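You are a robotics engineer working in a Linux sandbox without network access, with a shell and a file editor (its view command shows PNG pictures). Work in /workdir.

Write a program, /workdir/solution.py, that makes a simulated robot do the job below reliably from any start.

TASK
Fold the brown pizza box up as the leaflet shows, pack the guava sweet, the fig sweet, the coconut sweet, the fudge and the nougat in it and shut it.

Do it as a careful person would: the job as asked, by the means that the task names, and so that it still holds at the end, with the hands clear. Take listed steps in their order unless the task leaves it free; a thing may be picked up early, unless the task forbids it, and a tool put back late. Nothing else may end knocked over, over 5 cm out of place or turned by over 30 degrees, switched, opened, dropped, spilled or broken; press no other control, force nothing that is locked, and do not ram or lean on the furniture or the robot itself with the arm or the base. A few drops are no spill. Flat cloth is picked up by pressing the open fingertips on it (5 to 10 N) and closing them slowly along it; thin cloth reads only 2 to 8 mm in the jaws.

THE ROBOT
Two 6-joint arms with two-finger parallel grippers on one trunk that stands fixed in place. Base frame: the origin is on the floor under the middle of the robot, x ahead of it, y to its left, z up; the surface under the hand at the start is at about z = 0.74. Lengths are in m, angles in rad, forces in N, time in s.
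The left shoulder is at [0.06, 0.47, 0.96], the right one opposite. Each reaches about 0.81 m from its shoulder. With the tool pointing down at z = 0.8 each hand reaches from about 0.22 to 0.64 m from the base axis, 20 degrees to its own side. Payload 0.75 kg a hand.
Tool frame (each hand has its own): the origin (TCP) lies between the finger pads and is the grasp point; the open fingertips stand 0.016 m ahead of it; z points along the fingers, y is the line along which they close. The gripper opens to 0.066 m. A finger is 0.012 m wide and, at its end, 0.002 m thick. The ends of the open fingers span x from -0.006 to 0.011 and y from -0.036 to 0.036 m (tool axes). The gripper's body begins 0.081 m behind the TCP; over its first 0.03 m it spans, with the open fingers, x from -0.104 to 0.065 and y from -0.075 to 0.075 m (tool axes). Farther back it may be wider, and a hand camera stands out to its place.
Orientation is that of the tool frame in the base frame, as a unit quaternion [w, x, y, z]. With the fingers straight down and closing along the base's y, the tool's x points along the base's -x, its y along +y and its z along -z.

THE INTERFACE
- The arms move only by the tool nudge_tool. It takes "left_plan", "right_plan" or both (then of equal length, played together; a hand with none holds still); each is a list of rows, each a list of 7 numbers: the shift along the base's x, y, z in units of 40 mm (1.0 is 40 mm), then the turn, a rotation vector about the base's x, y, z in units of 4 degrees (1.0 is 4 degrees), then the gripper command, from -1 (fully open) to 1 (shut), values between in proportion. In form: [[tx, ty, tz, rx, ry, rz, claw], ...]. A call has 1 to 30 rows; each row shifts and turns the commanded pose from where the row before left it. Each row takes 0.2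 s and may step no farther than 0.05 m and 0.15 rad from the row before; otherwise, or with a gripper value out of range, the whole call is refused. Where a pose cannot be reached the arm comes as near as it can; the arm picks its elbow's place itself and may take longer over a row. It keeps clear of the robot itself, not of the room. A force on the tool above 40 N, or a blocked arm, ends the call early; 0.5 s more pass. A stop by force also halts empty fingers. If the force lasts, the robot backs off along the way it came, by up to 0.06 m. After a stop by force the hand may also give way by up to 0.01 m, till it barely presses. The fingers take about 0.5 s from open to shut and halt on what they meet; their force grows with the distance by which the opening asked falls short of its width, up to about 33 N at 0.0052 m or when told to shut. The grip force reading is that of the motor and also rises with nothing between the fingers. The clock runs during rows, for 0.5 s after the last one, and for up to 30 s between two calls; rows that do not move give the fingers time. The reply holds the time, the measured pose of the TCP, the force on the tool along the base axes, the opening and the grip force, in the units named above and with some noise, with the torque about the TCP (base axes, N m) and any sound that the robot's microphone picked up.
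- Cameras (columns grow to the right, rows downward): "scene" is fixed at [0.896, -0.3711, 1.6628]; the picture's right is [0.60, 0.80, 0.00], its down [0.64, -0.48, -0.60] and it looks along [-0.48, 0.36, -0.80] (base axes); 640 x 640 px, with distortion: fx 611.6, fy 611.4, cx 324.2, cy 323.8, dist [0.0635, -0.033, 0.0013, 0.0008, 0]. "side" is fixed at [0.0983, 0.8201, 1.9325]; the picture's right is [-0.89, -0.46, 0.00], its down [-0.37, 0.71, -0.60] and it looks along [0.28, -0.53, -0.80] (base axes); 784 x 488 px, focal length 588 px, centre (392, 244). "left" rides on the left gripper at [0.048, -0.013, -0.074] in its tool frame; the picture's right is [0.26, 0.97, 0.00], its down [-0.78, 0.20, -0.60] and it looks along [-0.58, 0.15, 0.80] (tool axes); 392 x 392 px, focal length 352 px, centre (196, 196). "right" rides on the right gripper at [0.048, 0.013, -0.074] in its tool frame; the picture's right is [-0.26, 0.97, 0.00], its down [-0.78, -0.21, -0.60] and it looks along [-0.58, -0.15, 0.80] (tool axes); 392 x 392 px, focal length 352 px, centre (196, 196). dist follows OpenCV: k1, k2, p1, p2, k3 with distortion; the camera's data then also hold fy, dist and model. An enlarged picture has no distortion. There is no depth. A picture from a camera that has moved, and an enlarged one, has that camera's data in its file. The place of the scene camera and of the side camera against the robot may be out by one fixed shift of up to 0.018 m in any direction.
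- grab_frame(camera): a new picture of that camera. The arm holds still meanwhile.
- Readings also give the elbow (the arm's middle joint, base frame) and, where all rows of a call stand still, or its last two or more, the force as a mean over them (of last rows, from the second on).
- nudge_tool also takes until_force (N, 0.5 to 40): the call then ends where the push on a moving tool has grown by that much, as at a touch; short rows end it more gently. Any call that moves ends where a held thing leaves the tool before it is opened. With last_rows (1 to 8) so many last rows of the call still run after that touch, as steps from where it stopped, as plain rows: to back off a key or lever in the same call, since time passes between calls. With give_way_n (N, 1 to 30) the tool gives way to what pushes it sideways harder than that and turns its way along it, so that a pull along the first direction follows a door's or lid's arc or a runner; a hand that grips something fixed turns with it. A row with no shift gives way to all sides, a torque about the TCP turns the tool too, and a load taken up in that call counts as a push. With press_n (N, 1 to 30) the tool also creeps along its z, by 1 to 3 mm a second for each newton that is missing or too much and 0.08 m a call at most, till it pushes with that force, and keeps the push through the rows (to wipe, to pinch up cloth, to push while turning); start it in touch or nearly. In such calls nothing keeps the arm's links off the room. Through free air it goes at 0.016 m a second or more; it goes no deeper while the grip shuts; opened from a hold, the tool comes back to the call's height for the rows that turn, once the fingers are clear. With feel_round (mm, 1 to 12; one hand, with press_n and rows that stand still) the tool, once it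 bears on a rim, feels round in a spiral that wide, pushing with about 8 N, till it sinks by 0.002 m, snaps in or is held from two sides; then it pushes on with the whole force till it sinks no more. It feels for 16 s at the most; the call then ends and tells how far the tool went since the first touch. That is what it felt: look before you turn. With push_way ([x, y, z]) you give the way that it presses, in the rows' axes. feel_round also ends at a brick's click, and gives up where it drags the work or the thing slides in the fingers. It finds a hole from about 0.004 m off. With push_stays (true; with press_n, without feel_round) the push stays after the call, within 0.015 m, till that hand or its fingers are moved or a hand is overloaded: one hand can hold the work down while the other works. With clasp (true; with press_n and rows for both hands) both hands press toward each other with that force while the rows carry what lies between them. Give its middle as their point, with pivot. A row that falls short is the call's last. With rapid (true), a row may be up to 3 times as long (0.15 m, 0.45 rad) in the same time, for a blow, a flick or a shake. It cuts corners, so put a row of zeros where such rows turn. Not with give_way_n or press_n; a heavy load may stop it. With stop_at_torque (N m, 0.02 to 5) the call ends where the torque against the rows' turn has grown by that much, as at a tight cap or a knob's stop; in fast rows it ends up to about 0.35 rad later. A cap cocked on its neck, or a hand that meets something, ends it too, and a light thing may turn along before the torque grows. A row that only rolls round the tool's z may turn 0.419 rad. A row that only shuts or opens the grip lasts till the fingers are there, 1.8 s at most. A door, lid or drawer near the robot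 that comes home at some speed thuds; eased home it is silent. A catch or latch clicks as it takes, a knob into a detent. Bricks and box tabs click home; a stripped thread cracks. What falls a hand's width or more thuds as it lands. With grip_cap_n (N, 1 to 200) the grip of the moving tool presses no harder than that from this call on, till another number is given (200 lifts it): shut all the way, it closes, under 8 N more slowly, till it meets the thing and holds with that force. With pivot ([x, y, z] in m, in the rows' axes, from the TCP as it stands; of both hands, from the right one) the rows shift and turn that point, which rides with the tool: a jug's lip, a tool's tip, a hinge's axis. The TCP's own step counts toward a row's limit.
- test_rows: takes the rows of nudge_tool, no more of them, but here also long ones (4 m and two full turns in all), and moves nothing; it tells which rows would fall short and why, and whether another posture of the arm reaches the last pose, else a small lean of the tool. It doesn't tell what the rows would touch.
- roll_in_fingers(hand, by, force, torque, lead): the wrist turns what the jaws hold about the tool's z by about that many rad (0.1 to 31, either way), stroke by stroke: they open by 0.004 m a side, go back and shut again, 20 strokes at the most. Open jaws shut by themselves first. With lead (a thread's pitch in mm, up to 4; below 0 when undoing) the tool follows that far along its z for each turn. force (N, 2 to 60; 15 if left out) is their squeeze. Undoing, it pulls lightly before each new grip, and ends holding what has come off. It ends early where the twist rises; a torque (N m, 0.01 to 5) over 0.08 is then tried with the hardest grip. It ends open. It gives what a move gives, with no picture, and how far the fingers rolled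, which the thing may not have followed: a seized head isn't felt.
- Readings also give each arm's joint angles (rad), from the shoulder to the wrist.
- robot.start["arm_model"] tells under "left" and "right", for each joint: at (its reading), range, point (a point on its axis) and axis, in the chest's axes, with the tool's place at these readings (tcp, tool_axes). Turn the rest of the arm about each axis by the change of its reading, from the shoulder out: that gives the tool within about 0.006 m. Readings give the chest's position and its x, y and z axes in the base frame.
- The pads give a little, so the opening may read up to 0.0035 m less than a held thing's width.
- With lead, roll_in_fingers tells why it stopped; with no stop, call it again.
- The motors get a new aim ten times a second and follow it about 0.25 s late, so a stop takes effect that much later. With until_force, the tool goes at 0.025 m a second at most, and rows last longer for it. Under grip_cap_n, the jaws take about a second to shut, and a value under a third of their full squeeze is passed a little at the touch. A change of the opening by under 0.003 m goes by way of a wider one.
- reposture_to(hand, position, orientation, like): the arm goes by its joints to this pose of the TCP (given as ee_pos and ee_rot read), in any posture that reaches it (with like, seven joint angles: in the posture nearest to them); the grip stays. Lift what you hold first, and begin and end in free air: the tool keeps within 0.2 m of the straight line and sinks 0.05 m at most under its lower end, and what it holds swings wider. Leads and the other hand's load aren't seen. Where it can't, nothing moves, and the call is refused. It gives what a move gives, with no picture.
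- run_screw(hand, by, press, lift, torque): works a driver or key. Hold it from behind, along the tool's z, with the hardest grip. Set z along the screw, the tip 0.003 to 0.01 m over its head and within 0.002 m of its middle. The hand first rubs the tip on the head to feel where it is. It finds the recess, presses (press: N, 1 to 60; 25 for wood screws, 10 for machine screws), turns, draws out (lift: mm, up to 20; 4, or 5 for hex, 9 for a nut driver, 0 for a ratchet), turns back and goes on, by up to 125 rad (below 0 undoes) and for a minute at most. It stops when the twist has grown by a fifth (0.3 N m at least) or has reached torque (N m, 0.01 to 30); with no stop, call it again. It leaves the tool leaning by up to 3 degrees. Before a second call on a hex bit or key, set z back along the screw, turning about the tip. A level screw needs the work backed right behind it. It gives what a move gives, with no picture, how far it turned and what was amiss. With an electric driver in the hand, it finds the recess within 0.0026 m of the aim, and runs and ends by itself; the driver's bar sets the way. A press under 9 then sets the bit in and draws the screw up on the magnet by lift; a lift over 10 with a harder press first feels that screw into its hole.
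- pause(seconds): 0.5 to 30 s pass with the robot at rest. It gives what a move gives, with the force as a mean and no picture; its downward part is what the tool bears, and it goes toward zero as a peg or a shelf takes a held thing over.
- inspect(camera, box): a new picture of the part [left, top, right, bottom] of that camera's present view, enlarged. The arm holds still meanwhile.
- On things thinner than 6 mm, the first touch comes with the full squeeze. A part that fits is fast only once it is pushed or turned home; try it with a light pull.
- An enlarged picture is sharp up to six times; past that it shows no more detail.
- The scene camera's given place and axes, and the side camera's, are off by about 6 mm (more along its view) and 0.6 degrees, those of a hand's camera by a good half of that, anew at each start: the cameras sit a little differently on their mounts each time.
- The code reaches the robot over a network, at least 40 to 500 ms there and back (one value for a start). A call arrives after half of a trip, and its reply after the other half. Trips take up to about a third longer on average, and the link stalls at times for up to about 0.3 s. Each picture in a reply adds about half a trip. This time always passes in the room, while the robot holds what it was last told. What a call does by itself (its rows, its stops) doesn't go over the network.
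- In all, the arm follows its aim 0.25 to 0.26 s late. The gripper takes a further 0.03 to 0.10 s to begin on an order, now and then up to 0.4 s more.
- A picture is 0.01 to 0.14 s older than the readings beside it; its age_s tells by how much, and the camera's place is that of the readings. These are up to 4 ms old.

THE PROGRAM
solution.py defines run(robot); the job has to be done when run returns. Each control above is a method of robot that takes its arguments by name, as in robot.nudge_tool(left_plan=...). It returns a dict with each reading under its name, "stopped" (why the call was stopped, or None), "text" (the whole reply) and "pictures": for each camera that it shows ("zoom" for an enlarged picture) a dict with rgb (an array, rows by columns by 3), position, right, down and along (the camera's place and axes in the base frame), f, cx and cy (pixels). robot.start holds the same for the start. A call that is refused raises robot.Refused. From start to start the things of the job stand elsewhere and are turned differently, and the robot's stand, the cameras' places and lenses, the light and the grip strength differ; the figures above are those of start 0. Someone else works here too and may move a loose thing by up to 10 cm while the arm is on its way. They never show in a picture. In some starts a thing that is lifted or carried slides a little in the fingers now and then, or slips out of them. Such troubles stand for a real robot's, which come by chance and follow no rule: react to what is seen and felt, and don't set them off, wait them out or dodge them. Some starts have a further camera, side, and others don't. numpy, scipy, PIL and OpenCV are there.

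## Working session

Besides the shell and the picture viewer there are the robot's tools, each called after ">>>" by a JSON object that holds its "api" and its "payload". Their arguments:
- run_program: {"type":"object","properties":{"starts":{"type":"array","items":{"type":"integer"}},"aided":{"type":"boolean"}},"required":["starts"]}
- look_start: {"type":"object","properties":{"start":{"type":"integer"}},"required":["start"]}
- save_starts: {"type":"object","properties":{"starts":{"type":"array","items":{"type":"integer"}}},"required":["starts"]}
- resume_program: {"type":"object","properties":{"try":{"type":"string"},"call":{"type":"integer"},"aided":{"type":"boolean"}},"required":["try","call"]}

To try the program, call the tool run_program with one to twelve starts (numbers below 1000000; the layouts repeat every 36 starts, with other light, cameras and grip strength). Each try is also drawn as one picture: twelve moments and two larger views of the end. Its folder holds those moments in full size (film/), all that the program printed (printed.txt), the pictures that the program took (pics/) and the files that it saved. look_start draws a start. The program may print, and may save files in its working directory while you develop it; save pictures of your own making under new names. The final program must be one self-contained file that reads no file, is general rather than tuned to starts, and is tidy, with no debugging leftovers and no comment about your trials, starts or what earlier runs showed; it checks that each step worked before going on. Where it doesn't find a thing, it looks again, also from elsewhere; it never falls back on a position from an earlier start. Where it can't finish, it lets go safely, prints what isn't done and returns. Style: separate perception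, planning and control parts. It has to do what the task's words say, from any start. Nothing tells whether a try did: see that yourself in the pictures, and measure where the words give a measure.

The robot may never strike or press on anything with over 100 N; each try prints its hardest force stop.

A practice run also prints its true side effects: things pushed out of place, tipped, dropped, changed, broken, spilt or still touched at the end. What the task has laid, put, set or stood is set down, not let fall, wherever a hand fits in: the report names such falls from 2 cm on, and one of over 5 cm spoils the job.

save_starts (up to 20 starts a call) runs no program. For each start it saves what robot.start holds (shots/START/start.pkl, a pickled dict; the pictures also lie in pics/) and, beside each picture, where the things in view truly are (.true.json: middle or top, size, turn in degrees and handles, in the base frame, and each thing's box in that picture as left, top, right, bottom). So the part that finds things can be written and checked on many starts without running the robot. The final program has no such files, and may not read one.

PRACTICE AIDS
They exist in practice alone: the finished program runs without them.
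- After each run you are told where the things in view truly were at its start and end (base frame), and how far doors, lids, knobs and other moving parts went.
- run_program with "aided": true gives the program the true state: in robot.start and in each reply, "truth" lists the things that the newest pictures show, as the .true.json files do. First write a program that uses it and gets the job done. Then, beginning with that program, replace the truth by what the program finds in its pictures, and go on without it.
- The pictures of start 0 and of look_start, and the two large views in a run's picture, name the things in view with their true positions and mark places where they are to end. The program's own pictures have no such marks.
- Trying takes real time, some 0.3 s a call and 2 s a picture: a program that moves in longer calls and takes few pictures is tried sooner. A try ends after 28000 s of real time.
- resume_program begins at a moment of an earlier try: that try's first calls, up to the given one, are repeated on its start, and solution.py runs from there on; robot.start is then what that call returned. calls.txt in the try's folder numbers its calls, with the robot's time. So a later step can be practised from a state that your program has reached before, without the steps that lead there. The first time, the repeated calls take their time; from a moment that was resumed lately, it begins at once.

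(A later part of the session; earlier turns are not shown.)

```bash
cd /workdir; cat src/d_plan.py
```

```text
# ---------------------------------------------------------------- planning

TIP = np.array([3.1, 0, 16.2]) * MM
WRIST = 0.216
NO_PUSH = np.zeros(3)
SHOULDERS = {'left': np.array([0.06, 0.47, 0.96]), 'right': np.array([0.06, -0.47, 0.96])}


class Pose:
    """Where the middle between the fingertips is to be, the tool's axes, the opening, and the push of a tip."""

    def __init__(self, tip, axes, gap=OPEN, push=NO_PUSH, finger=0):
        self.tip, self.axes, self.gap, self.push, self.finger = np.array(tip, float), axes, gap, np.array(push, float), finger

    @staticmethod
    def at(point, axes, gap=OPEN, finger=0, push=0.0, jaws=None):
        """The pose with the lowest point of one finger's tip (-1 or 1; 0 for both) at a point."""
        tip = point - axes[:, 1] * finger * gap / 2 + UP * 4.8 * MM * abs(axes[2, 0])
        return Pose(tip, axes, gap if jaws is None else jaws, -UP * push, finger * gap / 2)

    def but(self, **changes):
        return Pose(**{**vars(self), **changes})

    def raised(self, by):
        return self.but(tip=self.tip + UP * by, push=NO_PUSH)

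    def backed(self, by):
        return self.but(tip=self.tip - self.axes[:, 2] * by, push=NO_PUSH)

    def tool(self):
        return self.tip - self.axes @ TIP, self.axes

    def towards(self, other, step=0.025):
        """Even steps from this pose to another."""
        w = turn_of(other.axes @ self.axes.T)
        count = 1 + int(max(np.linalg.norm(other.tip - self.tip) / step, np.linalg.norm(w) / 0.12,
                            np.linalg.norm(other.push - self.push) / 6))
        return [Pose(self.tip + (other.tip - self.tip) * u, turn(w * u) @ self.axes, self.gap + (other.gap - self.gap) * u,
                     self.push + (other.push - self.push) * u, other.finger) for u in np.arange(1, count + 1) / count]


def through(start, poses, step=0.025):
    """A path along straight lines from one pose through others."""
    path = []
    for pose in poses:
        path += start.towards(pose, step)
        start = pose
    return path


def leaning(box, hand, lean, close):
    """Tool axes for a hand that leans back by these degrees along the box's x and y and closes along a line of the box.

    Of the two ways round, it is the one with the camera towards the hand's own shoulder."""
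    axes = tool_frame(-box.way(*np.tan(np.array(lean) * DEG), 1), box.way(*close, 0))
    return axes * [-1, -1, 1] if axes[:, 0] @ (SHOULDERS[hand] - [0.4, 0, 0.96]) < 0 else axes


def rolled(axes, out, degrees):
    """Tool axes turned so that the finger on the side `out` rises."""
    return turn(cross(out, UP) * degrees * DEG) @ axes


def finger_on(axes, way):
    return 1 if axes[:, 1] @ way > 0 else -1


def finger_outline(gap, fingers):
    """Points along the edges of these fingers, from the middle between the tips, in tool axes."""
    ends = np.array([[(7.9, 0.6, 16.2), (23.8, 0.6, -53)], [(-1.7, 0.6, 16.2), (-16.3, 0.6, -53)],
                     [(7.9, 1.5, 16.2), (23.8, 25.9, -53)], [(-1.7, 1.5, 16.2), (-16.3, 25.9, -53)]]) * MM
    points = np.concatenate([np.linspace(a, b, 60) for a, b in ends]) + [0, gap / 2, 0]
    return np.concatenate([points * [1, finger, 1] for finger in fingers]) - TIP


def against(box, name, spot, axes, gap=0.0, fingers=(-1, 1), force=0.0):
    """The pose in which fingers bear on a panel's outer face, with their tip at a spot of it (mm on the flat blank)."""
    index = NAMES.index(name)
    R, t = (part[index] for part in box.frames())
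    finger = np.mean(fingers) * gap / 2
    tip = R @ (np.array([*spot, 0]) * MM) + t - axes[:, 1] * finger
    points = (tip + finger_outline(gap, fingers) @ axes.T - t) @ R
    over = SHEET.panel_at(points[:, :2]) == index
    depth = max(points[over, 2].max(initial=0.0), 0.0) + CARD / 2
    return Pose(tip - R[:, 2] * depth, axes, gap, R[:, 2] * force, finger)


YIELD, SET = 13.0, 0.6


def set_after(degrees):
    """The angle that a crease keeps after it was bent this far."""
    return SET * max(degrees - YIELD, 0)


def moment(length, degrees, rest):
    """What a crease of this length (mm) pushes back with, in N m, when it is bent from the angle it rests at."""
    return 2.1e-5 * length * max(degrees - max(rest, set_after(degrees)), 0)


class Flap:
    """A panel that is bent up from the table, and the place along its crease where a finger meets it (all in mm)."""

    def __init__(self, name, along, last=None):
        _, crease, out, outline = PANELS[name]
        self.name, self.last, self.out = name, last or name, np.array(out, float)
        self.crease = np.where(self.out == 0, along, crease)
        self.length = np.ptp(np.array(outline) @ self.out[::-1])
        self.width = next(w for w in np.arange(60, 0, -0.25)
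                          if SHEET.panel_at((self.crease + self.out * w) * MM) == NAMES.index(self.last))

    def at(self, box, out, z):
        return box.point(*(self.crease + self.out * out), z)

    def edge(self, box):
        """How far out from the crease and how high above the table the lower side of the free edge is."""
        corner = np.array([[*(self.crease + self.out * self.width), -1.5]]) * MM
        corner = box.local(box.place([NAMES.index(self.last)], corner)[0])
        return (corner[:2] - self.crease) @ self.out, corner[2]


class Pinch:
    """Lifts the edge of a flat flap: one tip slides up to it on the table, the other holds fast on the card inside the
    crease, and the hand then rolls over that tip."""

    def __init__(self, box, flap, hand, tilt):
        self.box, self.flap, self.tilt, self.out = box, flap, tilt, box.way(*flap.out, 0)
        self.axes = leaning(box, hand, (0, 0), flap.out)
        self.outer = finger_on(self.axes, self.out)

    def open(self, z, push=0.0, jaws=None):
        point = self.flap.at(self.box, self.flap.edge(self.box)[0] + 2.5, z)
        gap = min(OPEN, (self.flap.width + 21) * MM)
        return Pose.at(point, rolled(self.axes, self.out, self.tilt), gap, self.outer, push, jaws).but(finger=0.0)

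    def closed(self, roll, gap, push, pull):
        point = self.flap.at(self.box, self.flap.edge(self.box)[0] - 0.5 - gap / MM, 2.2)
        point = point + UP * max(0, gap * np.sin(-roll * DEG) - 0.0027)
        pose = Pose.at(point, rolled(self.axes, self.out, roll), gap - 0.003 * (max(roll, 0) / 30) ** 2, -self.outer, jaws=0)
        return pose.but(finger=-self.outer * gap / 2 * np.clip((roll - self.tilt) / 3, 0, 1), push=-UP * push - self.out * pull)

    def levelling(self, gap):
        return [self.closed(self.tilt * (1 - u), gap, 14 + 6 * u, 4 * u) for u in np.arange(1, 6) / 5]

    def rolling(self, gap, last, push):
        """A brisk roll, since the inner tip creeps on the card while the crease is at its stiffest."""
        return [self.closed(roll, gap, push, 3) for roll in np.r_[0, 2, between(6, last, 6)]]


def holding(box, hand, x, y, lean, gap, push):
    """The pose in which the fingertips press the card on the table, or the top of the finished front wall."""
    z = 51 if box['front wall'] > 80 * DEG and y < -85 else 3
    return Pose.at(box.point(x, y, z), leaning(box, hand, (0, lean), (1, 0)), gap, push=push)


def between(first, last, step):
    return np.linspace(first, last, int(abs(last - first) / step) + 2)


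def bend_path(box, flap, axes, angles, rest):
    """A finger's pad follows the edge of a flap up, and its tip then presses the flap over."""
    out, path = box.way(*flap.out, 0), []
    first_bite = np.clip(flap.edge(box)[1] - 1.5, 0, 10)
    for degrees in angles:
        c, s = np.cos(degrees * DEG), np.sin(degrees * DEG)
        along, outer = out * c + UP * s, out * s - UP * c
        bite = np.interp(degrees, [40, 85], [first_bite, 11])
        point = flap.at(box, np.interp(degrees, [35, 60], [-1.5, 0.6]), 1.5) + (along * flap.width + outer * 1.5 - (UP if c > 0 else along) * bite) * MM
        lever = (flap.width - bite * (s if c > 0 else 1)) * MM
        push = -outer * moment(flap.length, degrees, rest) / lever - out * np.interp(degrees, [30, 50], [2.5, 0])
        path.append(Pose.at(point, axes, np.interp(degrees, [100, 150], [OPEN, 0.025]), finger_on(axes, out)).but(push=push))
    return path


def ear_path(box, name, hand, angles, rest):
    """A fingertip sweeps an ear round its upright crease, low down so that the side wall stays put."""
    _, (x, y), (_, out), outline = PANELS[name]
    lever, side, path = np.ptp(np.array(outline)[:, 1]) - 17, np.sign(x), []
    for degrees in angles:
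        axes = leaning(box, hand, (side * np.interp(degrees, [50, 130], [5, -6]), out * 16), (1, 0))
        outer, gap = finger_on(axes, box.way(side, 0, 0)), np.interp(degrees, [60, 110], [0.05, 0])
        path.append(against(box.changed({name: degrees * DEG}), name, (side * 107, y + out * lever), axes, gap, (outer,),
                            moment(43, degrees, rest) / lever / MM))
    return path


def wall_pose(box, name, hand, degrees, gap):
    """The jaws astride the top of a side wall, where it is when it stands at this angle."""
    flap = Flap(name, -40)
    return Pose.at(flap.at(box, 43 * np.cos(degrees * DEG), 39), leaning(box, hand, (0, -12), flap.out), gap * MM)


def lid_angle(box):
    return (box['back wall'] + box['lid']) / DEG


def lid_state(back, lid):
    """The creases of the back wall, the lid and its flap, which stands square once it is inside the box."""
    return {'back wall': back * DEG, 'lid': lid * DEG, 'lid flap': (90 if back + lid > 172 else FLAP_REST) * DEG}


def lid_at(box, degrees):
    """The box with its back wall and lid raised by these degrees in all, shared as their creases give."""
    back = np.interp(degrees, [0, 20, 130, 150, 180], [0, 18, 76, 88, 90])
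    return box.changed(lid_state(back, degrees - back))


def lid_lift_path(box, hand, angles):
    """The fingers hold the lid's flap and raise the lid by it; the flap gives where the wrist can follow no farther."""
    path = []
    for degrees in angles:
        lean = np.clip(90 - degrees - FLAP_REST, -48, 32)
        state = lid_at(box, degrees).changed({'lid flap': (90 - degrees - lean) * DEG})
        tip = state.place([NAMES.index('lid flap')], np.array([[0, 348, 0]]) * MM)[0]
        path.append(Pose(tip, leaning(box, hand, (0, lean), (0, 1)), 0.0))
    return path


def lid_swing_path(box, hand, angles):
    """The shut fingers push the lid up and over from behind; they rub towards its end, which draws the back wall upright."""
    return [against(lid_at(box, degrees), 'lid', (0, np.interp(degrees, [20, 45, 150], [316, 298, 308])),
                    leaning(box, hand, (0, np.interp(degrees, [15, 40], [38, 45])), (1, 0)), force=1.0) for degrees in angles]


def backing(box, hand):
    """The shut fingers against the outside of the front wall, which keep the box from sliding."""
    return against(box, 'front wall', (0, -126), leaning(box, hand, (0, -40), (0, 1)))


def fork_pose(box, hand, degrees):
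    """The inner finger bears on the lid near its crease, and the outer one comes to stand behind the back wall."""
    state = lid_at(box, degrees)
    spots = np.array([(0, 136.5, -1.5), (0, 205, -1.5)]) * MM
    wall, lid = box.local(state.place([NAMES.index('back wall'), NAMES.index('lid')], spots))
    axes = leaning(box, hand, (0, min(np.arctan2(lid[2] - wall[2], wall[1] - lid[1]) / DEG, 52)), (0, 1))
    return against(state, 'lid', (0, 205), axes, OPEN, (finger_on(axes, box.way(0, -1, 0)),), np.interp(degrees, [90, 150], [0, 2.5]))


FLAP_GOAL = 110
FLAP_REST = set_after(FLAP_GOAL)


def lid_over(box, degrees, flap=FLAP_REST):
    """The box with its lid at this angle to the table, while the back wall stays as it is."""
    return box.changed({'lid': degrees * DEG - box['back wall'], 'lid flap': flap * DEG})


def tuck_pose(box, hand, lid, flap):
    """The outer finger holds the flap at an angle, and the inner one keeps the lid from springing up."""
    axes = leaning(box, hand, (0, -40), (0, 1))
    return against(lid_over(box, lid, flap), 'lid flap', (0, 353.5), axes, 0.034, (finger_on(axes, box.way(0, -1, 0)),),
                   moment(162, flap, FLAP_REST) / 0.026)


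def flap_lookout(box, hand):
    """A pose from which the camera sees the whole flap of a lid that is ajar."""
    pose = tuck_pose(box, hand, lid_angle(box), FLAP_REST).backed(0.075)
    return pose.but(tip=pose.tip + pose.axes[:, 0] * 0.06, gap=OPEN)


def lid_press_pose(box, hand, lid=180, gap=62, lean=20, force=8.0):
    """The inner finger presses on the lid, with the outer one in front of the box."""
    axes = leaning(box, hand, (0, -lean), (0, 1))
    return against(lid_over(box, lid), 'lid', (0, 297), axes, gap * MM, (finger_on(axes, box.way(0, 1, 0)),), force)


def tuck_path(box, hand):
    """Bends the flap in, lowers it behind the front wall, hands the lid over to the inner finger and presses it home."""
    lid = lid_angle(box)
    stops = [(lid, 15), (lid, FLAP_REST + 8), (max(lid, 162), 112), (167, 112), (170.5, 106)]
    path = [tuck_pose(box, hand, *state) for first, last, count in zip(stops, stops[1:], (8, 12, 6, 6))
            for state in np.linspace(first, last, count)[1:]]
    path += through(path[-1], [lid_press_pose(box, hand, 171, *hold, 1.5) for hold in ((41, 29), (50, 24), (62, 20))], 0.006)
    return path + [lid_press_pose(box, hand, degrees, force=force) for degrees, force in zip(np.linspace(172, 180, 7), np.linspace(2, 8, 7))]


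FRONT = ('front wall', 'wall top', 'inner wall')
RAISING = np.array([(4, 5, 12), (18, 9, 18), (40, 11, 21), (66, 11, 22), (88, 12, 22)], float)
# the three creases; how far from its crease a fingertip bears on the inner wall (mm), and how hard; the hand's lean
CREASING = np.array([(32, 3, 10, 7, 0, 38), (60, 5, 12, 7, 2, 34), (88, 7, 14, 7, 3, 30), (90, 16, 20, 7, 18, 30),
                     (90, 40, 22, 8, 14, 30)], float)
CATCHING = np.array([(90, 45, 22, 8, 13, 30), (90, 70, 26, 9, 12, 30), (90, 88, 32, 9.5, 12, 30), (90, 95, 42, 11, 12, 30)], float)
FOLDING = np.array([(90, 95, 40, 14, 9, 30), (90, 92, 40, 21, 6, 30), (90, 92, 45, 28, 4, 16), (90, 92, 54, 38, 3, 2)], float)
ASTRIDE = 32


def stages(table):
    return [[np.interp(stage, np.arange(len(table)), column) for column in table.T] for stage in np.arange(0, len(table) - 0.9, 0.25)]


def astride(box, hand, y, z, gap, lean, push=0.0):
    """A pose astride the front wall, given by its outer fingertip's place and the opening (mm)."""
    axes = leaning(box, hand, (0, -lean), (0, 1))
    return Pose.at(box.point(0, y, z), axes, gap * MM, finger_on(axes, box.way(0, -1, 0)), push).but(finger=0.0)


def pinching_front(box, hand, z, push):
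    return astride(box, hand, -98.3, z, 10, 0, push).but(gap=0.0)


def raise_front_path(box, hand):
    """The shut fingers slide under the edge of the front wall's strip, raise the strip and let it spring back."""
    flap, axes, path = Flap('wall top', 0, 'inner wall'), leaning(box, hand, (0, -30), (0, 1)), []
    inner = finger_on(axes, box.way(0, 1, 0))
    along_back = axes[:, 2] * np.cos(19.4 * DEG) - axes[:, 1] * inner * np.sin(19.4 * DEG)
    for angles in stages(RAISING):
        state = box.changed({name: max(angle * DEG, box[name]) for name, angle in zip(FRONT, angles)})
        if sum(state[name] for name in FRONT) < 80 * DEG:
            path.append(Pose(flap.at(box, *flap.edge(state)) + (along_back * 16 - axes[:, 1] * inner * 1.5) * MM, axes, 0.0))
        else:
            path.append(against(state, 'inner wall', (0, -181), axes, force=3.0))
    edge_out, edge_z = flap.edge(box)
    low = np.clip(edge_z - 9, 0.5, box.local(path[0].tip)[2])
    outside, under = (path[0].but(tip=flap.at(box, edge_out + offset, low)) for offset in (7, -7))
    return [outside] + through(outside, [under, path[0]], 0.005) + path[1:] + path[-1:] * 4 + path[-3:5:-2]


def wipe_path(box, hand, table):
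    """The inner fingertip pushes the raised strip over, close by the wall's top, whose crease is the stiffer one."""
    path = []
    for *creases, reach, force, lean in stages(table):
        state, axes = box.changed(dict(zip(FRONT, np.array(creases) * DEG))), leaning(box, hand, (0, -lean), (0, 1))
        inner = finger_on(axes, box.way(0, 1, 0))
        pose, finger = against(state, 'inner wall', (0, -151.5 - reach), axes, 0.0, (inner,), force), inner * ASTRIDE * MM / 2
        path.append(Pose(pose.tip - axes[:, 1] * finger, axes, ASTRIDE * MM, pose.push, finger))
    return path


def catch_path(box, hand, inwards):
    """The fingertip presses the strip straight down over the ears; a wall that is pushed against them would swing them in."""
    return [pose.but(tip=pose.tip + box.way(0, inwards * MM, 0), push=box.way(0, max(4.5 - row, 1.5), -np.linalg.norm(pose.push)))
            for row, pose in enumerate(wipe_path(box, hand, CATCHING))]


def gather_path(box, hand):
    """The outer finger brings a strip upright that has been folded before and has sprung back.

    The opening changes in wide steps only, since the jaws make a small change by way of a wider opening."""
    first = astride(box, hand, -168, 20, 66, 38)
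    path = [first] + through(first, [astride(box, hand, -118, 24, 66, 38), astride(box, hand, -99, 36, 66, 38)], 0.005)
    return path + [astride(box, hand, -99, 36, gap, 38) for gap in (56, 46, 39, ASTRIDE)]


def watching(box, hand, x, y, height=150, lean=5):
    """A pose from which a hand's camera looks along the box at a place of it."""
    side = 1 if hand == 'left' else -1
    axes = leaning(box, hand, (0, -lean if hand == hands_for(box)[0] else lean), (1, 0))
    along = axes @ [-0.58, side * 0.15, 0.8]
    eye = box.point(x, y, 15) + along * (height + 75) * MM / along[2]
    return Pose(eye - axes @ (np.array([0.048, -side * 0.013, -0.074]) - TIP), axes)


def hands_for(box):
    """The hand on the side of the box's front, and the one on the side of its lid."""
    return ('left', 'right') if box.way(0, -1, 0)[1] > 0 else ('right', 'left')


def looking_at(hand, target, height, heading, nod=0, tilt=0):
    """A pose with the tips at a height above the table, whose camera looks at a point.

    The heading counts from straight ahead towards the other arm; a nod makes the view steeper."""
    side = 1 if hand == 'left' else -1
    ahead = turn(UP * -side * heading * DEG)[:, 0]
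    axes = turn(cross(UP, ahead) * nod * DEG) @ turn(ahead * side * tilt * DEG) @ tool_frame(-UP, cross(UP, ahead))
    eye, along = axes @ (np.array([0.048, -side * 0.013, -0.074]) - TIP), axes @ [-0.58, side * 0.15, 0.8]
    return Pose(target - eye - along * (TABLE + height + eye[2] - target[2]) / -along[2], axes)


# place on the blank's front half and on its lid half (mm); height, heading, nod, tilt
SURVEY = [((0, -60), (0, 230), 0.17, 50, 15, 0), ((-90, -130), (-70, 280), 0.16, 0, 0, 18),
          ((80, -110), (80, 270), 0.14, 130, 10, -15), ((-90, -110), (-80, 150), 0.10, 90, 22, 15),
          ((90, 40), (90, 130), 0.11, 90, -15, -20), ((-60, -150), (-40, 320), 0.09, 20, 10, -18),
          ((-70, 20), (-70, 140), 0.09, 70, -10, 22), ((70, -120), (70, 280), 0.08, 100, 0, 0)]


def survey_poses(box, hand):
    """Poses from which a hand sees the flat blank with its joints turned in many ways, each on its own side."""
    side, poses = 1 if hand == 'left' else -1, []
    middle, in_front = box.point(0, 85, 0)[1], box.way(0, -1, 0)[1] * side > 0
    for front, back, *view in SURVEY:
        x, y = front if in_front else back
        pose = looking_at(hand, box.point(x * -np.sign(box.way(1, 0, 0)[0]), y, 0), *view)
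        tip = [np.clip(pose.tip[0], 0.27, 0.42), middle + side * max(side * (pose.tip[1] - middle), 0.14), pose.tip[2]]
        poses.append(pose.but(tip=tip))
    return poses


def scan_poses(hand):
    """Poses from which a hand sees its half of the table."""
    side = 1 if hand == 'left' else -1
    return [looking_at(hand, UP * TABLE, 0.27, heading, nod).but(tip=[x, side * y, TABLE + 0.27])
            for x, y, heading, nod in ((0.3, 0.14, 15, 30), (0.42, 0.34, 30, 15), (0.42, 0.52, 15, 15), (0.3, 0.44, 70, 40))]


def standby(hand):
    return looking_at(hand, UP * TABLE, 0.2, 40).but(tip=[0.32, 0.4 if hand == 'left' else -0.4, TABLE + 0.2])
```

```bash
cd /workdir; cat src/d_steps.py; cat src/g_main.py
```

```text
class Step:
    """One step of the leaflet: when it is done, which creases it may change, and the poses it needs room for."""

    watch, height = 170, 150

    def choices(self):
        return []

    def to_check_again(self, box):
        """Earlier steps that may be the reason why this one has failed."""
        return []

    def spots(self):
        """The places of the box (mm) that need the table under them."""
        return [(x, y) for x in (-92, 92) for y in (-60, 60)]


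class FoldFlap(Step):
    """A side wall, a wing or the lid's flap is lifted and bent over.

    Walls and wings are bent so far that they stay upright. The flap keeps some spring, since that holds the lid shut."""

    def __init__(self, box, name):
        front, rear = hands_for(box)
        self.name, out = name, PANELS[name][2][0]
        if name.endswith('side'):
            far = box.way(out, 0, 0)[0] > 0
            self.hand, self.holder, self.hold, self.lean = front, rear, (-45 * out, 25, 35, 0.0, 20), -20
            self.lift, self.flap = Flap(name, -55 if far else -30), Flap(name, -20)
            self.goal, self.extra, self.dwell, self.least = 150, 3 if far else 6, 28, 80
        else:
            self.hand, self.holder, self.hold, self.lean = rear, front, (0, 165, -28, 0.0, 18), 20 * abs(out)
            self.lift, self.flap, self.watch = Flap(name, 255 * abs(out)), Flap(name, 280 * abs(out)), 250
            self.goal, self.extra, self.dwell, self.least = (168, 2, 20, 93) if out else (FLAP_GOAL, 0, 4, 48)

    def done(self, box):
        return box[self.name] > self.least * DEG

    def choices(self):
        ears = [name for name in with_children(self.name) if name != self.name]
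        return [angles_of(self.name, -2, 112)] + [angles_of(name, -50, 10) for name in ears]

    def path(self, box, angles, rest):
        out = box.way(*self.flap.out, 0)
        return bend_path(box, self.flap, rolled(leaning(box, self.hand, (0, self.lean), self.flap.out), out, -3), angles, rest)

    def poses(self, box):
        pinch = Pinch(box, self.lift, self.hand, -3.3)
        work = [pinch.open(0), pinch.closed(27, 0.055, 0, 0)] + self.path(box, [15, 90, self.goal], 0)
        return [(self.hand, pose) for pose in work] + [(self.holder, holding(box, self.holder, *self.hold))]

    def spots(self):
        return super().spots() + [tuple(self.lift.crease)]


class TuckEar(Step):
    """An ear of a side wall is swept inwards."""

    def __init__(self, box, side, end):
        self.name, self.wall = f'{side} {end} ear', side + ' side'
        self.hand, self.holder = hands_for(box)[::1 if end == 'front' else -1]
        self.goal, self.hold = (163, (0, 190, 15, 0.04, 18)) if end == 'front' else (168, (0, -120, -15, 0.04, 18))

    def done(self, box):
        return box[self.name] > 72 * DEG

    def choices(self):
        return [angles_of(self.wall, 60, 100), angles_of(self.name, -50, 110)]

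    def poses(self, box):
        work = ear_path(box.changed({self.wall: np.pi / 2}), self.name, self.hand, [-58, 20, 90, self.goal], 0)
        return [(self.hand, pose) for pose in work] + [(self.holder, holding(box, self.holder, *self.hold))]


class TrueWall(Step):
    """A side wall is set nearly upright: leaning in, it stops the front wall's strip, and leaning out, it lifts its ear too high."""

    BEST = 86

    def __init__(self, box, side):
        self.hand, self.holder = hands_for(box)
        self.name, self.hold, self.aim, self.tries = side + ' side', (-35 * SIDES[side], 28, 35, 0.0, 20), 87.5, 0

    def done(self, box):
        return self.BEST - 2.5 - self.tries / 2 < box[self.name] / DEG < self.BEST + 2.3 or self.tries > 4

    def next_aim(self, box):
        """Where the jaws are to set the wall, allowing for their play and for what came of the last try."""
        short = self.BEST - box[self.name] / DEG
        self.aim += np.clip(short, -5, 5) * bool(self.tries)
        self.tries += 1
        return np.clip(self.aim + 1.5 * np.sign(short), 78, 97)

    def choices(self):
        return [angles_of(self.name, 60, 100)]

    def poses(self, box):
        return [(self.hand, wall_pose(box, self.name, self.hand, 88, 48)), (self.holder, holding(box, self.holder, *self.hold))]


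class RollFront(Step):
    """The front wall is raised and rolled over the ears until its tabs click into the floor."""

    name, hold, watch = 'front wall', (0, 38, 32, 0.016, 22), 130
    STATES = [(0, 0, 0), (0, 2, 10), (10, 8, 15), (25, 10, 15), (50, 10, 15), (50, 35, 18), (50, 55, 20), (50, 55, 35),
              (50, 52, 63), (50, 22, 62), (48, 30, 66), (48, 4, 76), (90, 85, 95)]

    def __init__(self, box):
        self.hand, self.holder = hands_for(box)
        self.lift, self.top_folded, self.presses_left = Flap('wall top', 0, 'inner wall'), False, 3

    @staticmethod
    def rolled_in(box):
        return box['front wall'] > 78 * DEG and box['wall top'] + box['inner wall'] > 150 * DEG

    def done(self, box):
        return self.rolled_in(box) and self.presses_left <= 0

    def to_check_again(self, box):
        return [TrueWall(box, side) for side in SIDES if box['front wall'] > 38 * DEG and not self.rolled_in(box)]

    def choices(self):
        return [[dict(zip(FRONT, np.array(state) * DEG)) for state in self.STATES]]

    def poses(self, box):
        work = [Pinch(box, self.lift, self.hand, -3.3).open(0), astride(box, self.hand, -99, 7, 34, 0)]
        return [(self.hand, pose) for pose in work] + [(self.holder, holding(box, self.holder, *self.hold))]


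class Pack(Step):
    """The sweets go into five places of the tray that leave room for the fingers and for the lid's wings."""

    name, watch, PLACES = 'packing', 250, [(41, -44), (-41, -44), (0, 4), (41, 52), (-41, 52)]

    def places(self, box, hand):
        return self.PLACES[::1 if hand == hands_for(box)[0] else -1]

    def poses(self, box):
        return [(hand, Pose(box.point(x, y, 10), leaning(box, hand, (0, 0), (0, 1))))
                for hand in hands_for(box) for x, y in self.places(box, hand)[:3]]

    @staticmethod
    def holds(box, sweet):
        corners = box.local(sweet.corners())
        return (np.abs(corners[:, 0]) < 80).all() and (np.abs(corners[:, 1] - 8) < 82).all() and corners[:, 2].max() < 45


class ShutLid(Step):
    """The back wall and the lid are swung over, with the wings and the flap inside."""

    name, watch, height, AJAR = 'lid', 150, 240, 156

    def __init__(self, box):
        self.holder, self.hand = hands_for(box)

    def done(self, box):
        return lid_angle(box) > 176

    def choices(self):
        return [[lid_state(back, lid) for back in range(0, 91, 5) for lid in range(0, 106, 5) if abs(back - lid) < 45]]

    def ajar_choices(self):
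        return [[lid_state(back, total - back) for back in (78, 84, 90) for total in range(144, 167, 2)], angles_of('lid flap', -5, 70, 5)]

    def poses(self, box):
        work = lid_lift_path(box, self.hand, [0, 70]) + lid_swing_path(box, self.hand, [15, 90, self.AJAR])
        return [(self.hand, pose) for pose in work] + [(self.holder, lid_press_pose(lid_at(box, 180), self.holder))]


def leaflet(box):
    """The folding steps in the leaflet's order."""
    sides = sorted(SIDES, key=lambda side: -box.way(SIDES[side], 0, 0)[0])
    return ([FoldFlap(box, side + ' side') for side in sides]
            + [TuckEar(box, side, end) for end in ('back', 'front') for side in sides]
            + [TrueWall(box, side) for side in sides] + [RollFront(box)]
            + [FoldFlap(box, name) for name in (sides[0] + ' lid wing', sides[1] + ' lid wing', 'lid flap')])


def block(low, high):
    """Points on the faces of a block given in mm."""
    grid = np.stack(np.meshgrid(*(between(a, b, 16) for a, b in zip(low, high)), indexing='ij'), -1).reshape(-1, 3)
    return grid[(np.isclose(grid, low) | np.isclose(grid, high)).any(1)] * MM


HAND_BODY = np.concatenate([block((-30, -75, -100), (30, 75, -81)), block((-104, -21, -135), (-30, 21, -85)),
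                            block((43, -25, -93), (65, 25, -71)), block((-30, -30, -220), (30, 30, -100))]) - TIP
PLATFORM = 0.18, 0.833
REACH = 0.592


def hand_points(pose):
    return pose.tip + np.concatenate([HAND_BODY, finger_outline(pose.gap, (-1, 1))[::6]]) @ pose.axes.T


class Room:
    """How much room the hands and the box have: the arms' reach, the robot's platform, the leaflet, the table's edge."""

    def __init__(self, ground, kinematics):
        self.ground, self.kinematics = ground, kinematics

    def from_leaflet(self, points):
        """The leaflet leans back, so a point has more room the higher it is."""
        return self.ground.at(self.ground.headroom, points - (points[..., 2:] - TABLE) * [0.45, 0, 0]).min(-1)

    def for_hand(self, hand, pose, shifts=np.zeros((1, 3))):
        """What a pose has to spare, in m, for each of these shifts."""
        points = hand_points(pose) + shifts[:, None]
        reach = REACH - np.linalg.norm(pose.tip - pose.axes[:, 2] * WRIST + shifts - SHOULDERS[hand], axis=1)
        platform = np.maximum(points[..., 0] - PLATFORM[0], (points[..., 2] - PLATFORM[1]) * 2).min(1) - 0.006
        return np.min([reach, platform, self.from_leaflet(points) - 0.008], 0)

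    def for_step(self, step, box, shifts=np.zeros((1, 3))):
        spots = np.array([box.point(x, y, 0) for x, y in step.spots()]) + shifts[:, None]
        card = self.from_leaflet(np.concatenate(box.sheets()) + shifts[:, None]) - 0.004
        return np.min([self.for_hand(hand, pose, shifts) for hand, pose in step.poses(box)]
                      + [card, self.ground.at(self.ground.room, spots).min(1)], 0)

    def place_for(self, steps, box, margin):
        """Where the box should lie for the first of these steps, and for as many of the next as can be.

        It is None if the box has this margin to spare as it lies, or nearly as much as it can have."""
        side = 1 if hands_for(box)[0] == 'left' else -1
        square = box.changed(dict(x=0.0, y=0.0, yaw=np.pi * np.round(box['yaw'] / np.pi)))
        shifts = np.array([(x, side * y, 0) for x in np.arange(0.33, 0.45, 0.004) for y in np.arange(-0.01, 0.15, 0.01)])
        spare = self.for_step(steps[0], square, shifts)
        if abs(box['yaw'] - square['yaw']) < 8 * DEG and self.for_step(steps[0], box)[0] > min(margin, spare.max() - 0.006):
            return None
        for step in steps[1:6]:
            both = np.minimum(spare, self.for_step(step, square, shifts))
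            if both.max() < 0.005:
                break
            spare = both
        way = np.linalg.norm(shifts - box.point(0, 0, 0) * [1, 1, 0], axis=1)
        x, y, _ = shifts[np.argmax(np.minimum(spare, 0.012) - 0.02 * way)]
        return square.changed(dict(x=x, y=y))

    def drag_spots(self, box, goal):
        """For each hand, where its fingertips press the card to drag the box."""
        def spare(hand, spot):
            poses = [holding(each, hand, *spot, 0.05, 0) for each in (box, goal)]
            return min(min(self.for_hand(hand, pose)[0], self.ground.at(self.ground.room, pose.tip[None])[0] - 0.025, 0.015)
                       for pose in poses)

        front, rear = hands_for(box)
        rolled_up = box['front wall'] > 80 * DEG
        spots = {front: [(x, -93 if rolled_up else -45, -15) for x in (0, -30, 30)], rear: [(x, y, 15) for y in (190, 165) for x in (0, -45, 45)]}
        return {hand: max(spots[hand], key=lambda spot: spare(hand, spot)) for hand in spots}

    def around(self, hand, pose, box, sweets):
        """What a hand at a sweet has to spare, with the table, the box and these other sweets counted in."""
        points = hand_points(pose)
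        platform = np.linalg.norm(np.maximum(points[:len(HAND_BODY), ::2] - PLATFORM, 0), axis=1).min() - 0.028
        return min([self.for_hand(hand, pose)[0], points[:len(HAND_BODY), 2].min() - TABLE - 0.012, platform,
                    box.distances(points[points[:, 2] > TABLE + 0.012]).min()] + [each.distances(points).min() for each in sweets])

    def for_joints(self, hand, pose):
        """Below zero, about in m, where a pose lies beyond a joint's range or straightens the wrist."""
        q, miss = self.kinematics[hand].reach(*pose.tool())
        return min(0.001 - miss, 0.03 * (q[4] - 0.3), 0.03 * (2.9 - abs(q[5])), 0)

    def grip_for(self, sweet, box, others, failed):
        """The best grip of a sweet: upright and across its width where that has room, and none that has failed."""
        grips = [Grip(hand, across, tilt, flip) for hand in SHOULDERS for across in (1, 0) for tilt in (0, 15, 25, 35, 45, -15, -25, -35)
                 for flip in ((False, True) if tilt == 0 else (False,)) if sweet.size[across] < OPEN - 0.005]

        def worth(grip):
            pose = grip.pose(sweet)
            spare = min(self.around(grip.hand, pose, box, others), self.for_hand(grip.hand, pose.backed(0.05))[0], 0.004)
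            own_side = (sweet.foot[1] > 0) == (grip.hand == 'left')
            return ((spare + self.for_joints(grip.hand, pose)) / MM - abs(grip.tilt) / 15 - 0.5 * grip.flip + 2 * own_side
                    - (sweet.size[grip.across] - sweet.size[1]) / (5 * MM) - 8 * failed.count(grip))

        return max(grips, key=worth)

    def parking(self, sweet, grip, box, others):
        """The sweet on a free place of the table, near its hand and clear of wherever the box may be put.

        Fingers that point outwards are turned aside there, so that the wrist stays bent."""
        side, grip = 1 if grip.hand == 'left' else -1, grip._replace(flip=False)
        least, shoulder = 0.42 if grip.hand == hands_for(box)[0] else 0.45, SHOULDERS[grip.hand]
        aside = (grip.tilt > 0) * 55 * DEG * np.sign(cross(sweet.foot - shoulder, grip.pose(sweet).axes[:, 2])[2])

        def worth(parked):
            apart = min([np.linalg.norm(other.foot - parked.foot) for other in others], default=1) - 0.09
            spare = min(self.around(grip.hand, grip.pose(parked), box, others), apart, np.linalg.norm(parked.foot - shoulder) - 0.33,
                        self.ground.at(self.ground.room, parked.foot[None])[0] - 0.055, 0.01)
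            return (spare + self.for_joints(grip.hand, grip.pose(parked)) - 0.02 * np.linalg.norm(parked.foot - sweet.foot)
                    - 0.03 * abs(parked.foot[0] - 0.42))

        return max((sweet.moved([x, side * y, TABLE], aside + (1 - grip.across) * np.pi / 2)
                    for x in np.arange(0.3, 0.58, 0.03) for y in np.arange(least, 0.6, 0.03)), key=worth)


class Grip(namedtuple('Grip', 'hand across tilt flip')):
    """How a hand takes a sweet: across which of its sides, by how much the fingers point away from the shoulder, and
    whether the camera is turned away from it."""

    def pose(self, sweet):
        along = sweet.axes[:, 1 - self.across]
        along = along * np.sign(along @ (sweet.foot - SHOULDERS[self.hand]))
        axes = tool_frame(along * np.sin(self.tilt * DEG) - UP * np.cos(self.tilt * DEG), cross(UP, along) * (-1 if self.flip else 1))
        return Pose.at(sweet.foot + UP * max(0.007, sweet.size[2] - 0.022), axes, min(sweet.size[self.across] + 0.02, OPEN))

    def lookout(self, sweet):
        """A pose above the sweet from which the camera sees all of it."""
        pose = self.pose(sweet).backed(0.045)
        return pose.but(tip=pose.tip + pose.axes[:, 0] * 0.03 * np.cos(self.tilt * DEG) ** 2 + UP * 0.025, gap=OPEN)


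def on_the_way(box, goal, count):
    return [box.changed({name: box[name] + (goal[name] - box[name]) * u for name in ('x', 'y', 'yaw')})
            for u in np.linspace(0, 1, count)]


def in_the_way(sweet, box, goal):
    """Whether the box, or the fingers at its edges, would meet a sweet here or on the way to the goal."""
    ring = np.array([turn(UP * angle)[:, 0] * 0.03 for angle in np.arange(0, 360, 45) * DEG] + [np.zeros(3)])
    points = (sweet.corners()[::2, None] + ring).reshape(-1, 3)
    return any((SHEET.panel_at(each.local(points)[:, :2] * MM) != 255).any() for each in on_the_way(box, goal, 8))


def run(robot):
    job = Job(robot)
    try:
        job.run()
    except (Unfinished, Setback, robot.Refused) as reason:
        print('Stopped:', reason)
    job.clear_hands()
    for part in job.left_to_do:
        print('Not done:', part)
```

```bash
cd /workdir; cat src/e_control.py
```

```text
# ---------------------------------------------------------------- control


class Setback(Exception):
    """A move did not go as planned; the step may be tried again."""


class Slip(Setback):
    """The jaws have lost what they pressed on."""


class Overload(Setback):
    """A hand was stopped by force."""


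class Short(Setback):
    """A hand cannot get to where it was sent."""


class Unfinished(Exception):
    """The job cannot be taken any further."""


class Arm:
    """Turns poses into rows, allowing for the joints' errors, friction, sag and softness."""

    FRICTION = np.array([2.5, 16.5, 8.0, 2.5, 4.0, 3.5]) / 1000
    SAG = np.array([0, 2.8, 1.4, 0, 0, 0]) / 1000
    STIFFNESS = np.array([140.0, 210, 230, 60, 110, 30])

    def __init__(self, name, start):
        self.name = name
        self.kinematics = Kinematics(start['arm_model'][name], np.array(start['chest position'], float))
        self.calibration = Calibration(self.kinematics)
        self.friction = self.FRICTION.copy()
        self.read(start)
        self.restart(self.q - self.SAG * self.kinematics.weight_torques(self.q), OPEN)

    def read(self, reply):
        self.q = self.kinematics.solve(np.array(reply[self.name + '_ee_pos']), from_quat(reply[self.name + '_ee_rot']),
                                       np.array(reply[self.name + '_joint angles'])[JOINTS])[0]
        self.opening, self.grip = reply[self.name + '_finger_gap'], reply[self.name + '_finger_force']
        self.force = np.array(reply.get(self.name + '_mean force', reply[self.name + '_ft_force']))

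    def restart(self, commanded, gap):
        """Takes the place where the arm stands as its goal, with these joint angles commanded."""
        self.command, self.aim, self.goal = self.kinematics.pose(commanded), self.q.copy(), self.pose().but(gap=gap)
        self.heading, self.came, self.bias = np.zeros(6), np.zeros(6), np.zeros(6)

    def pose(self):
        p, R = self.kinematics.pose(self.q + self.calibration.joint_errors(self.q))
        return Pose(p + R @ TIP, R, self.opening)

    def joints_along(self, path):
        """The readings at which the hand truly is at each pose, or None if one is out of reach."""
        q, joints = self.aim + self.calibration.joint_errors(self.aim), []
        for pose in path:
            q, miss = self.kinematics.solve(*pose.tool(), q)
            if miss > 0.001:
                return None
            joints.append(q - self.calibration.joint_errors(q))
        return joints

    def travel(self, start, end, step=0.04):
        """A straight path between two poses on which the hand turns the way its joints allow."""
        first, last = (self.kinematics.reach(*pose.tool())[0] for pose in (start, end))
        count = 1 + int(max(np.linalg.norm(end.tip - start.tip) / step, np.linalg.norm((last - first)[3:]) / 0.14,
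                            np.linalg.norm(turn_of(end.axes @ start.axes.T)) / 0.12))
        path = []
        for u in np.arange(1, count) / count:
            pose = Pose(start.tip + (end.tip - start.tip) * u, self.kinematics.pose(first + (last - first) * u)[1],
                        start.gap + (end.gap - start.gap) * u)
            path.append(self.nearest(pose, 0.59))
        return path + [end]

    def nearest(self, pose, reach=0.56):
        """The pose, drawn towards the shoulder until the arm reaches it with something to spare."""
        wrist = pose.tip - pose.axes[:, 2] * WRIST - SHOULDERS[self.name]
        return pose.but(tip=pose.tip - unit(wrist * [1, 1, 0]) * max(np.linalg.norm(wrist) - reach, 0))

    def drawn_in(self, pose):
        """A far pose brought nearer along a line from the shoulder, with the fingers pointing less far out."""
        out, by = unit((pose.tip - SHOULDERS[self.name]) * [1, 1, 0]), max(pose.tip[0] - 0.52, 0)
        tilt = np.clip(np.arcsin(pose.axes[:, 2] @ out), 0, 3 * by)
        return pose.but(tip=pose.tip - out * by, axes=turn(cross(UP, out) * tilt) @ pose.axes)

    def way_to(self, pose, height):
        """A path that goes up to a height above the table, across, and down to a pose, and keeps away from the far side."""
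        ends = [each.raised(max(0, TABLE + height - each.tip[2])) for each in (self.goal, pose)]
        first, last = map(self.drawn_in, ends) if np.linalg.norm(ends[1].tip - ends[0].tip) > 0.15 else ends
        up = [self.goal.raised(0)] * bool(self.goal.push.any()) + [ends[0]] + [first] * bool(first.tip[0] < ends[0].tip[0])
        down = [ends[1]] * bool(last.tip[0] < ends[1].tip[0]) + [pose]
        return through(self.goal, up, 0.04) + self.travel(first, last) + through(last, down, 0.04)

    def rows(self, path, joints):
        rows = []
        for pose, q in zip(path, joints):
            self.heading = np.clip(self.heading + (q - self.aim) / 0.0015, -1, 1)
            self.aim, self.goal = q, pose
            rows += self.rows_to_aim()
        return rows

    def rows_to_aim(self):
        p, R, points, axes = self.kinematics.chain(self.aim)
        torques = np.cross(axes, p + R @ (TIP + [0, self.goal.finger, 0]) - points) @ self.goal.push
        p, R = self.kinematics.pose(self.aim - self.SAG * self.kinematics.weight_torques(self.aim)
                                    + self.friction * self.heading + self.bias + torques / self.STIFFNESS)
        shift, w = p - self.command[0], turn_of(R @ self.command[1].T)
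        self.command = p, R
        count = 1 + int(max(np.linalg.norm(shift) / 0.049, np.linalg.norm(w) / 0.148))
        claw = np.clip(1 - 2 * self.goal.gap / OPEN, -1, 1)
        return [[float(v) for v in np.r_[shift / count / 0.04, w / count / (4 * DEG), claw]]] * count

    def rest(self):
        """Rows that take the allowance for friction away again, so that the joints do not creep on."""
        self.came, self.heading = self.heading, np.zeros(6)
        return self.rows_to_aim()

    def learn(self):
        """Learns from where the arm has come to rest in free air; tells whether it is close to its goal."""
        error = self.aim - self.q
        off = np.abs(error) > np.array([0.7, 0.8, 1.2, 4, 3, 4]) / 1000
        lesson = error * off * (np.abs(self.came) > 0.9)
        self.bias += 0.6 * lesson
        self.friction = np.clip(self.friction + 0.3 * lesson * self.came, 0.5 * self.FRICTION, 1.4 * self.FRICTION)
        close = np.linalg.norm(self.goal.tip - self.pose().tip) < 0.0015 and np.abs(error).max() < 0.012
        self.heading = np.sign(error) * off * (not close)
        return close


class Hands:
    """Moves the two arms and takes their pictures."""

    def __init__(self, robot):
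        self.robot, self.heard = robot, ''
        self.arms = {name: Arm(name, robot.start) for name in ('left', 'right')}

    def take(self, reply):
        for arm in self.arms.values():
            arm.read(reply)
        self.heard += reply['text']
        if 'held thing' in (reply['stopped'] or ''):
            for arm in self.arms.values():
                arm.command = arm.kinematics.pose(arm.q)
            raise Slip(reply['stopped'])
        if reply['stopped'] or 'out of reach' in reply['text']:
            for arm in self.arms.values():
                arm.restart(arm.q, arm.goal.gap)
            raise Overload(reply['stopped']) if reply['stopped'] else Short('a hand fell short')

    def regain(self, rise, keep=None):
        """Lifts both hands off what they touch and makes their commanded poses known again; one may keep its grip."""
        for arm in self.arms.values():
            arm.restart(arm.kinematics.solve(*arm.command, arm.q)[0], arm.goal.gap)
        for _ in range(3):
            try:
                gaps = {arm: 0.0 if arm is keep else min(arm.opening + 0.004, OPEN) for arm in self.arms.values()}
                self.play({arm: through(arm.goal.but(gap=gap), [arm.nearest(arm.goal.raised(rise), REACH).but(gap=gap)], 0.012)
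                           for arm, gap in gaps.items()})
                for arm in self.arms.values():
                    p, R = arm.command
                    self.take(self.robot.reposture_to(hand=arm.name, position=p.tolist(), orientation=to_quat(R),
                                                      like=np.insert(arm.q, 2, 0).tolist()))
                return
            except (Setback, self.robot.Refused):
                rise /= 2
        raise Setback('the hands are stuck')

    def send(self, plans, **options):
        count = max(len(rows) for rows in plans.values())
        plans = {arm.name + '_plan': rows + [[0.0] * 6 + rows[-1][6:]] * (count - len(rows)) for arm, rows in plans.items()}
        for first in range(0, count, 30):
            self.take(self.robot.nudge_tool(**{key: rows[first:first + 30] for key, rows in plans.items()}, **options))

    def play(self, paths, wait=2, **options):
        """Runs a path of poses for each of these arms at the same time."""
        joints, plans = {arm: arm.joints_along(path) for arm, path in paths.items()}, {}
        if None in joints.values():
            raise Short('out of reach')
        for arm, path in paths.items():
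            rows = arm.rows(path, joints[arm]) or arm.rows_to_aim()
            plans[arm] = rows + ([[0.0] * 6 + rows[-1][6:]] * wait + arm.rest() if wait else [])
        self.send(plans, **options)

    def persist(self, arm, path, **options):
        """Runs a path, and goes on from where it stopped if card shifts between the jaws."""
        paths = {arm: path}
        for _ in range(4):
            try:
                return self.play(paths, wait=0, **options)
            except Slip as slip:
                arm.aim, done = arm.q.copy(), int(re.search(r'row (\d+)', str(slip)).group(1))
                path = path[min(done, len(path) - 1):]
                paths = {**{other: [] for other in self.arms.values()}, arm: path}

    def move(self, arm, *poses, step=0.025, **options):
        self.play({arm: through(arm.goal, poses, step)}, **options)

    def go(self, poses, height=0.085, **options):
        """Takes each of these arms to its pose, over whatever is lower than the height."""
        self.play({arm: arm.way_to(pose, height) for arm, pose in poses.items()}, **options)

    def settle(self, arm):
        for _ in range(2):
            if arm.learn():
                return
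            self.play({arm: []})

    def view(self, arm):
        reply = self.robot.grab_frame(camera=arm.name)
        return HandView(reply['pictures'][arm.name], arm.calibration, arm.q, arm.opening)
```

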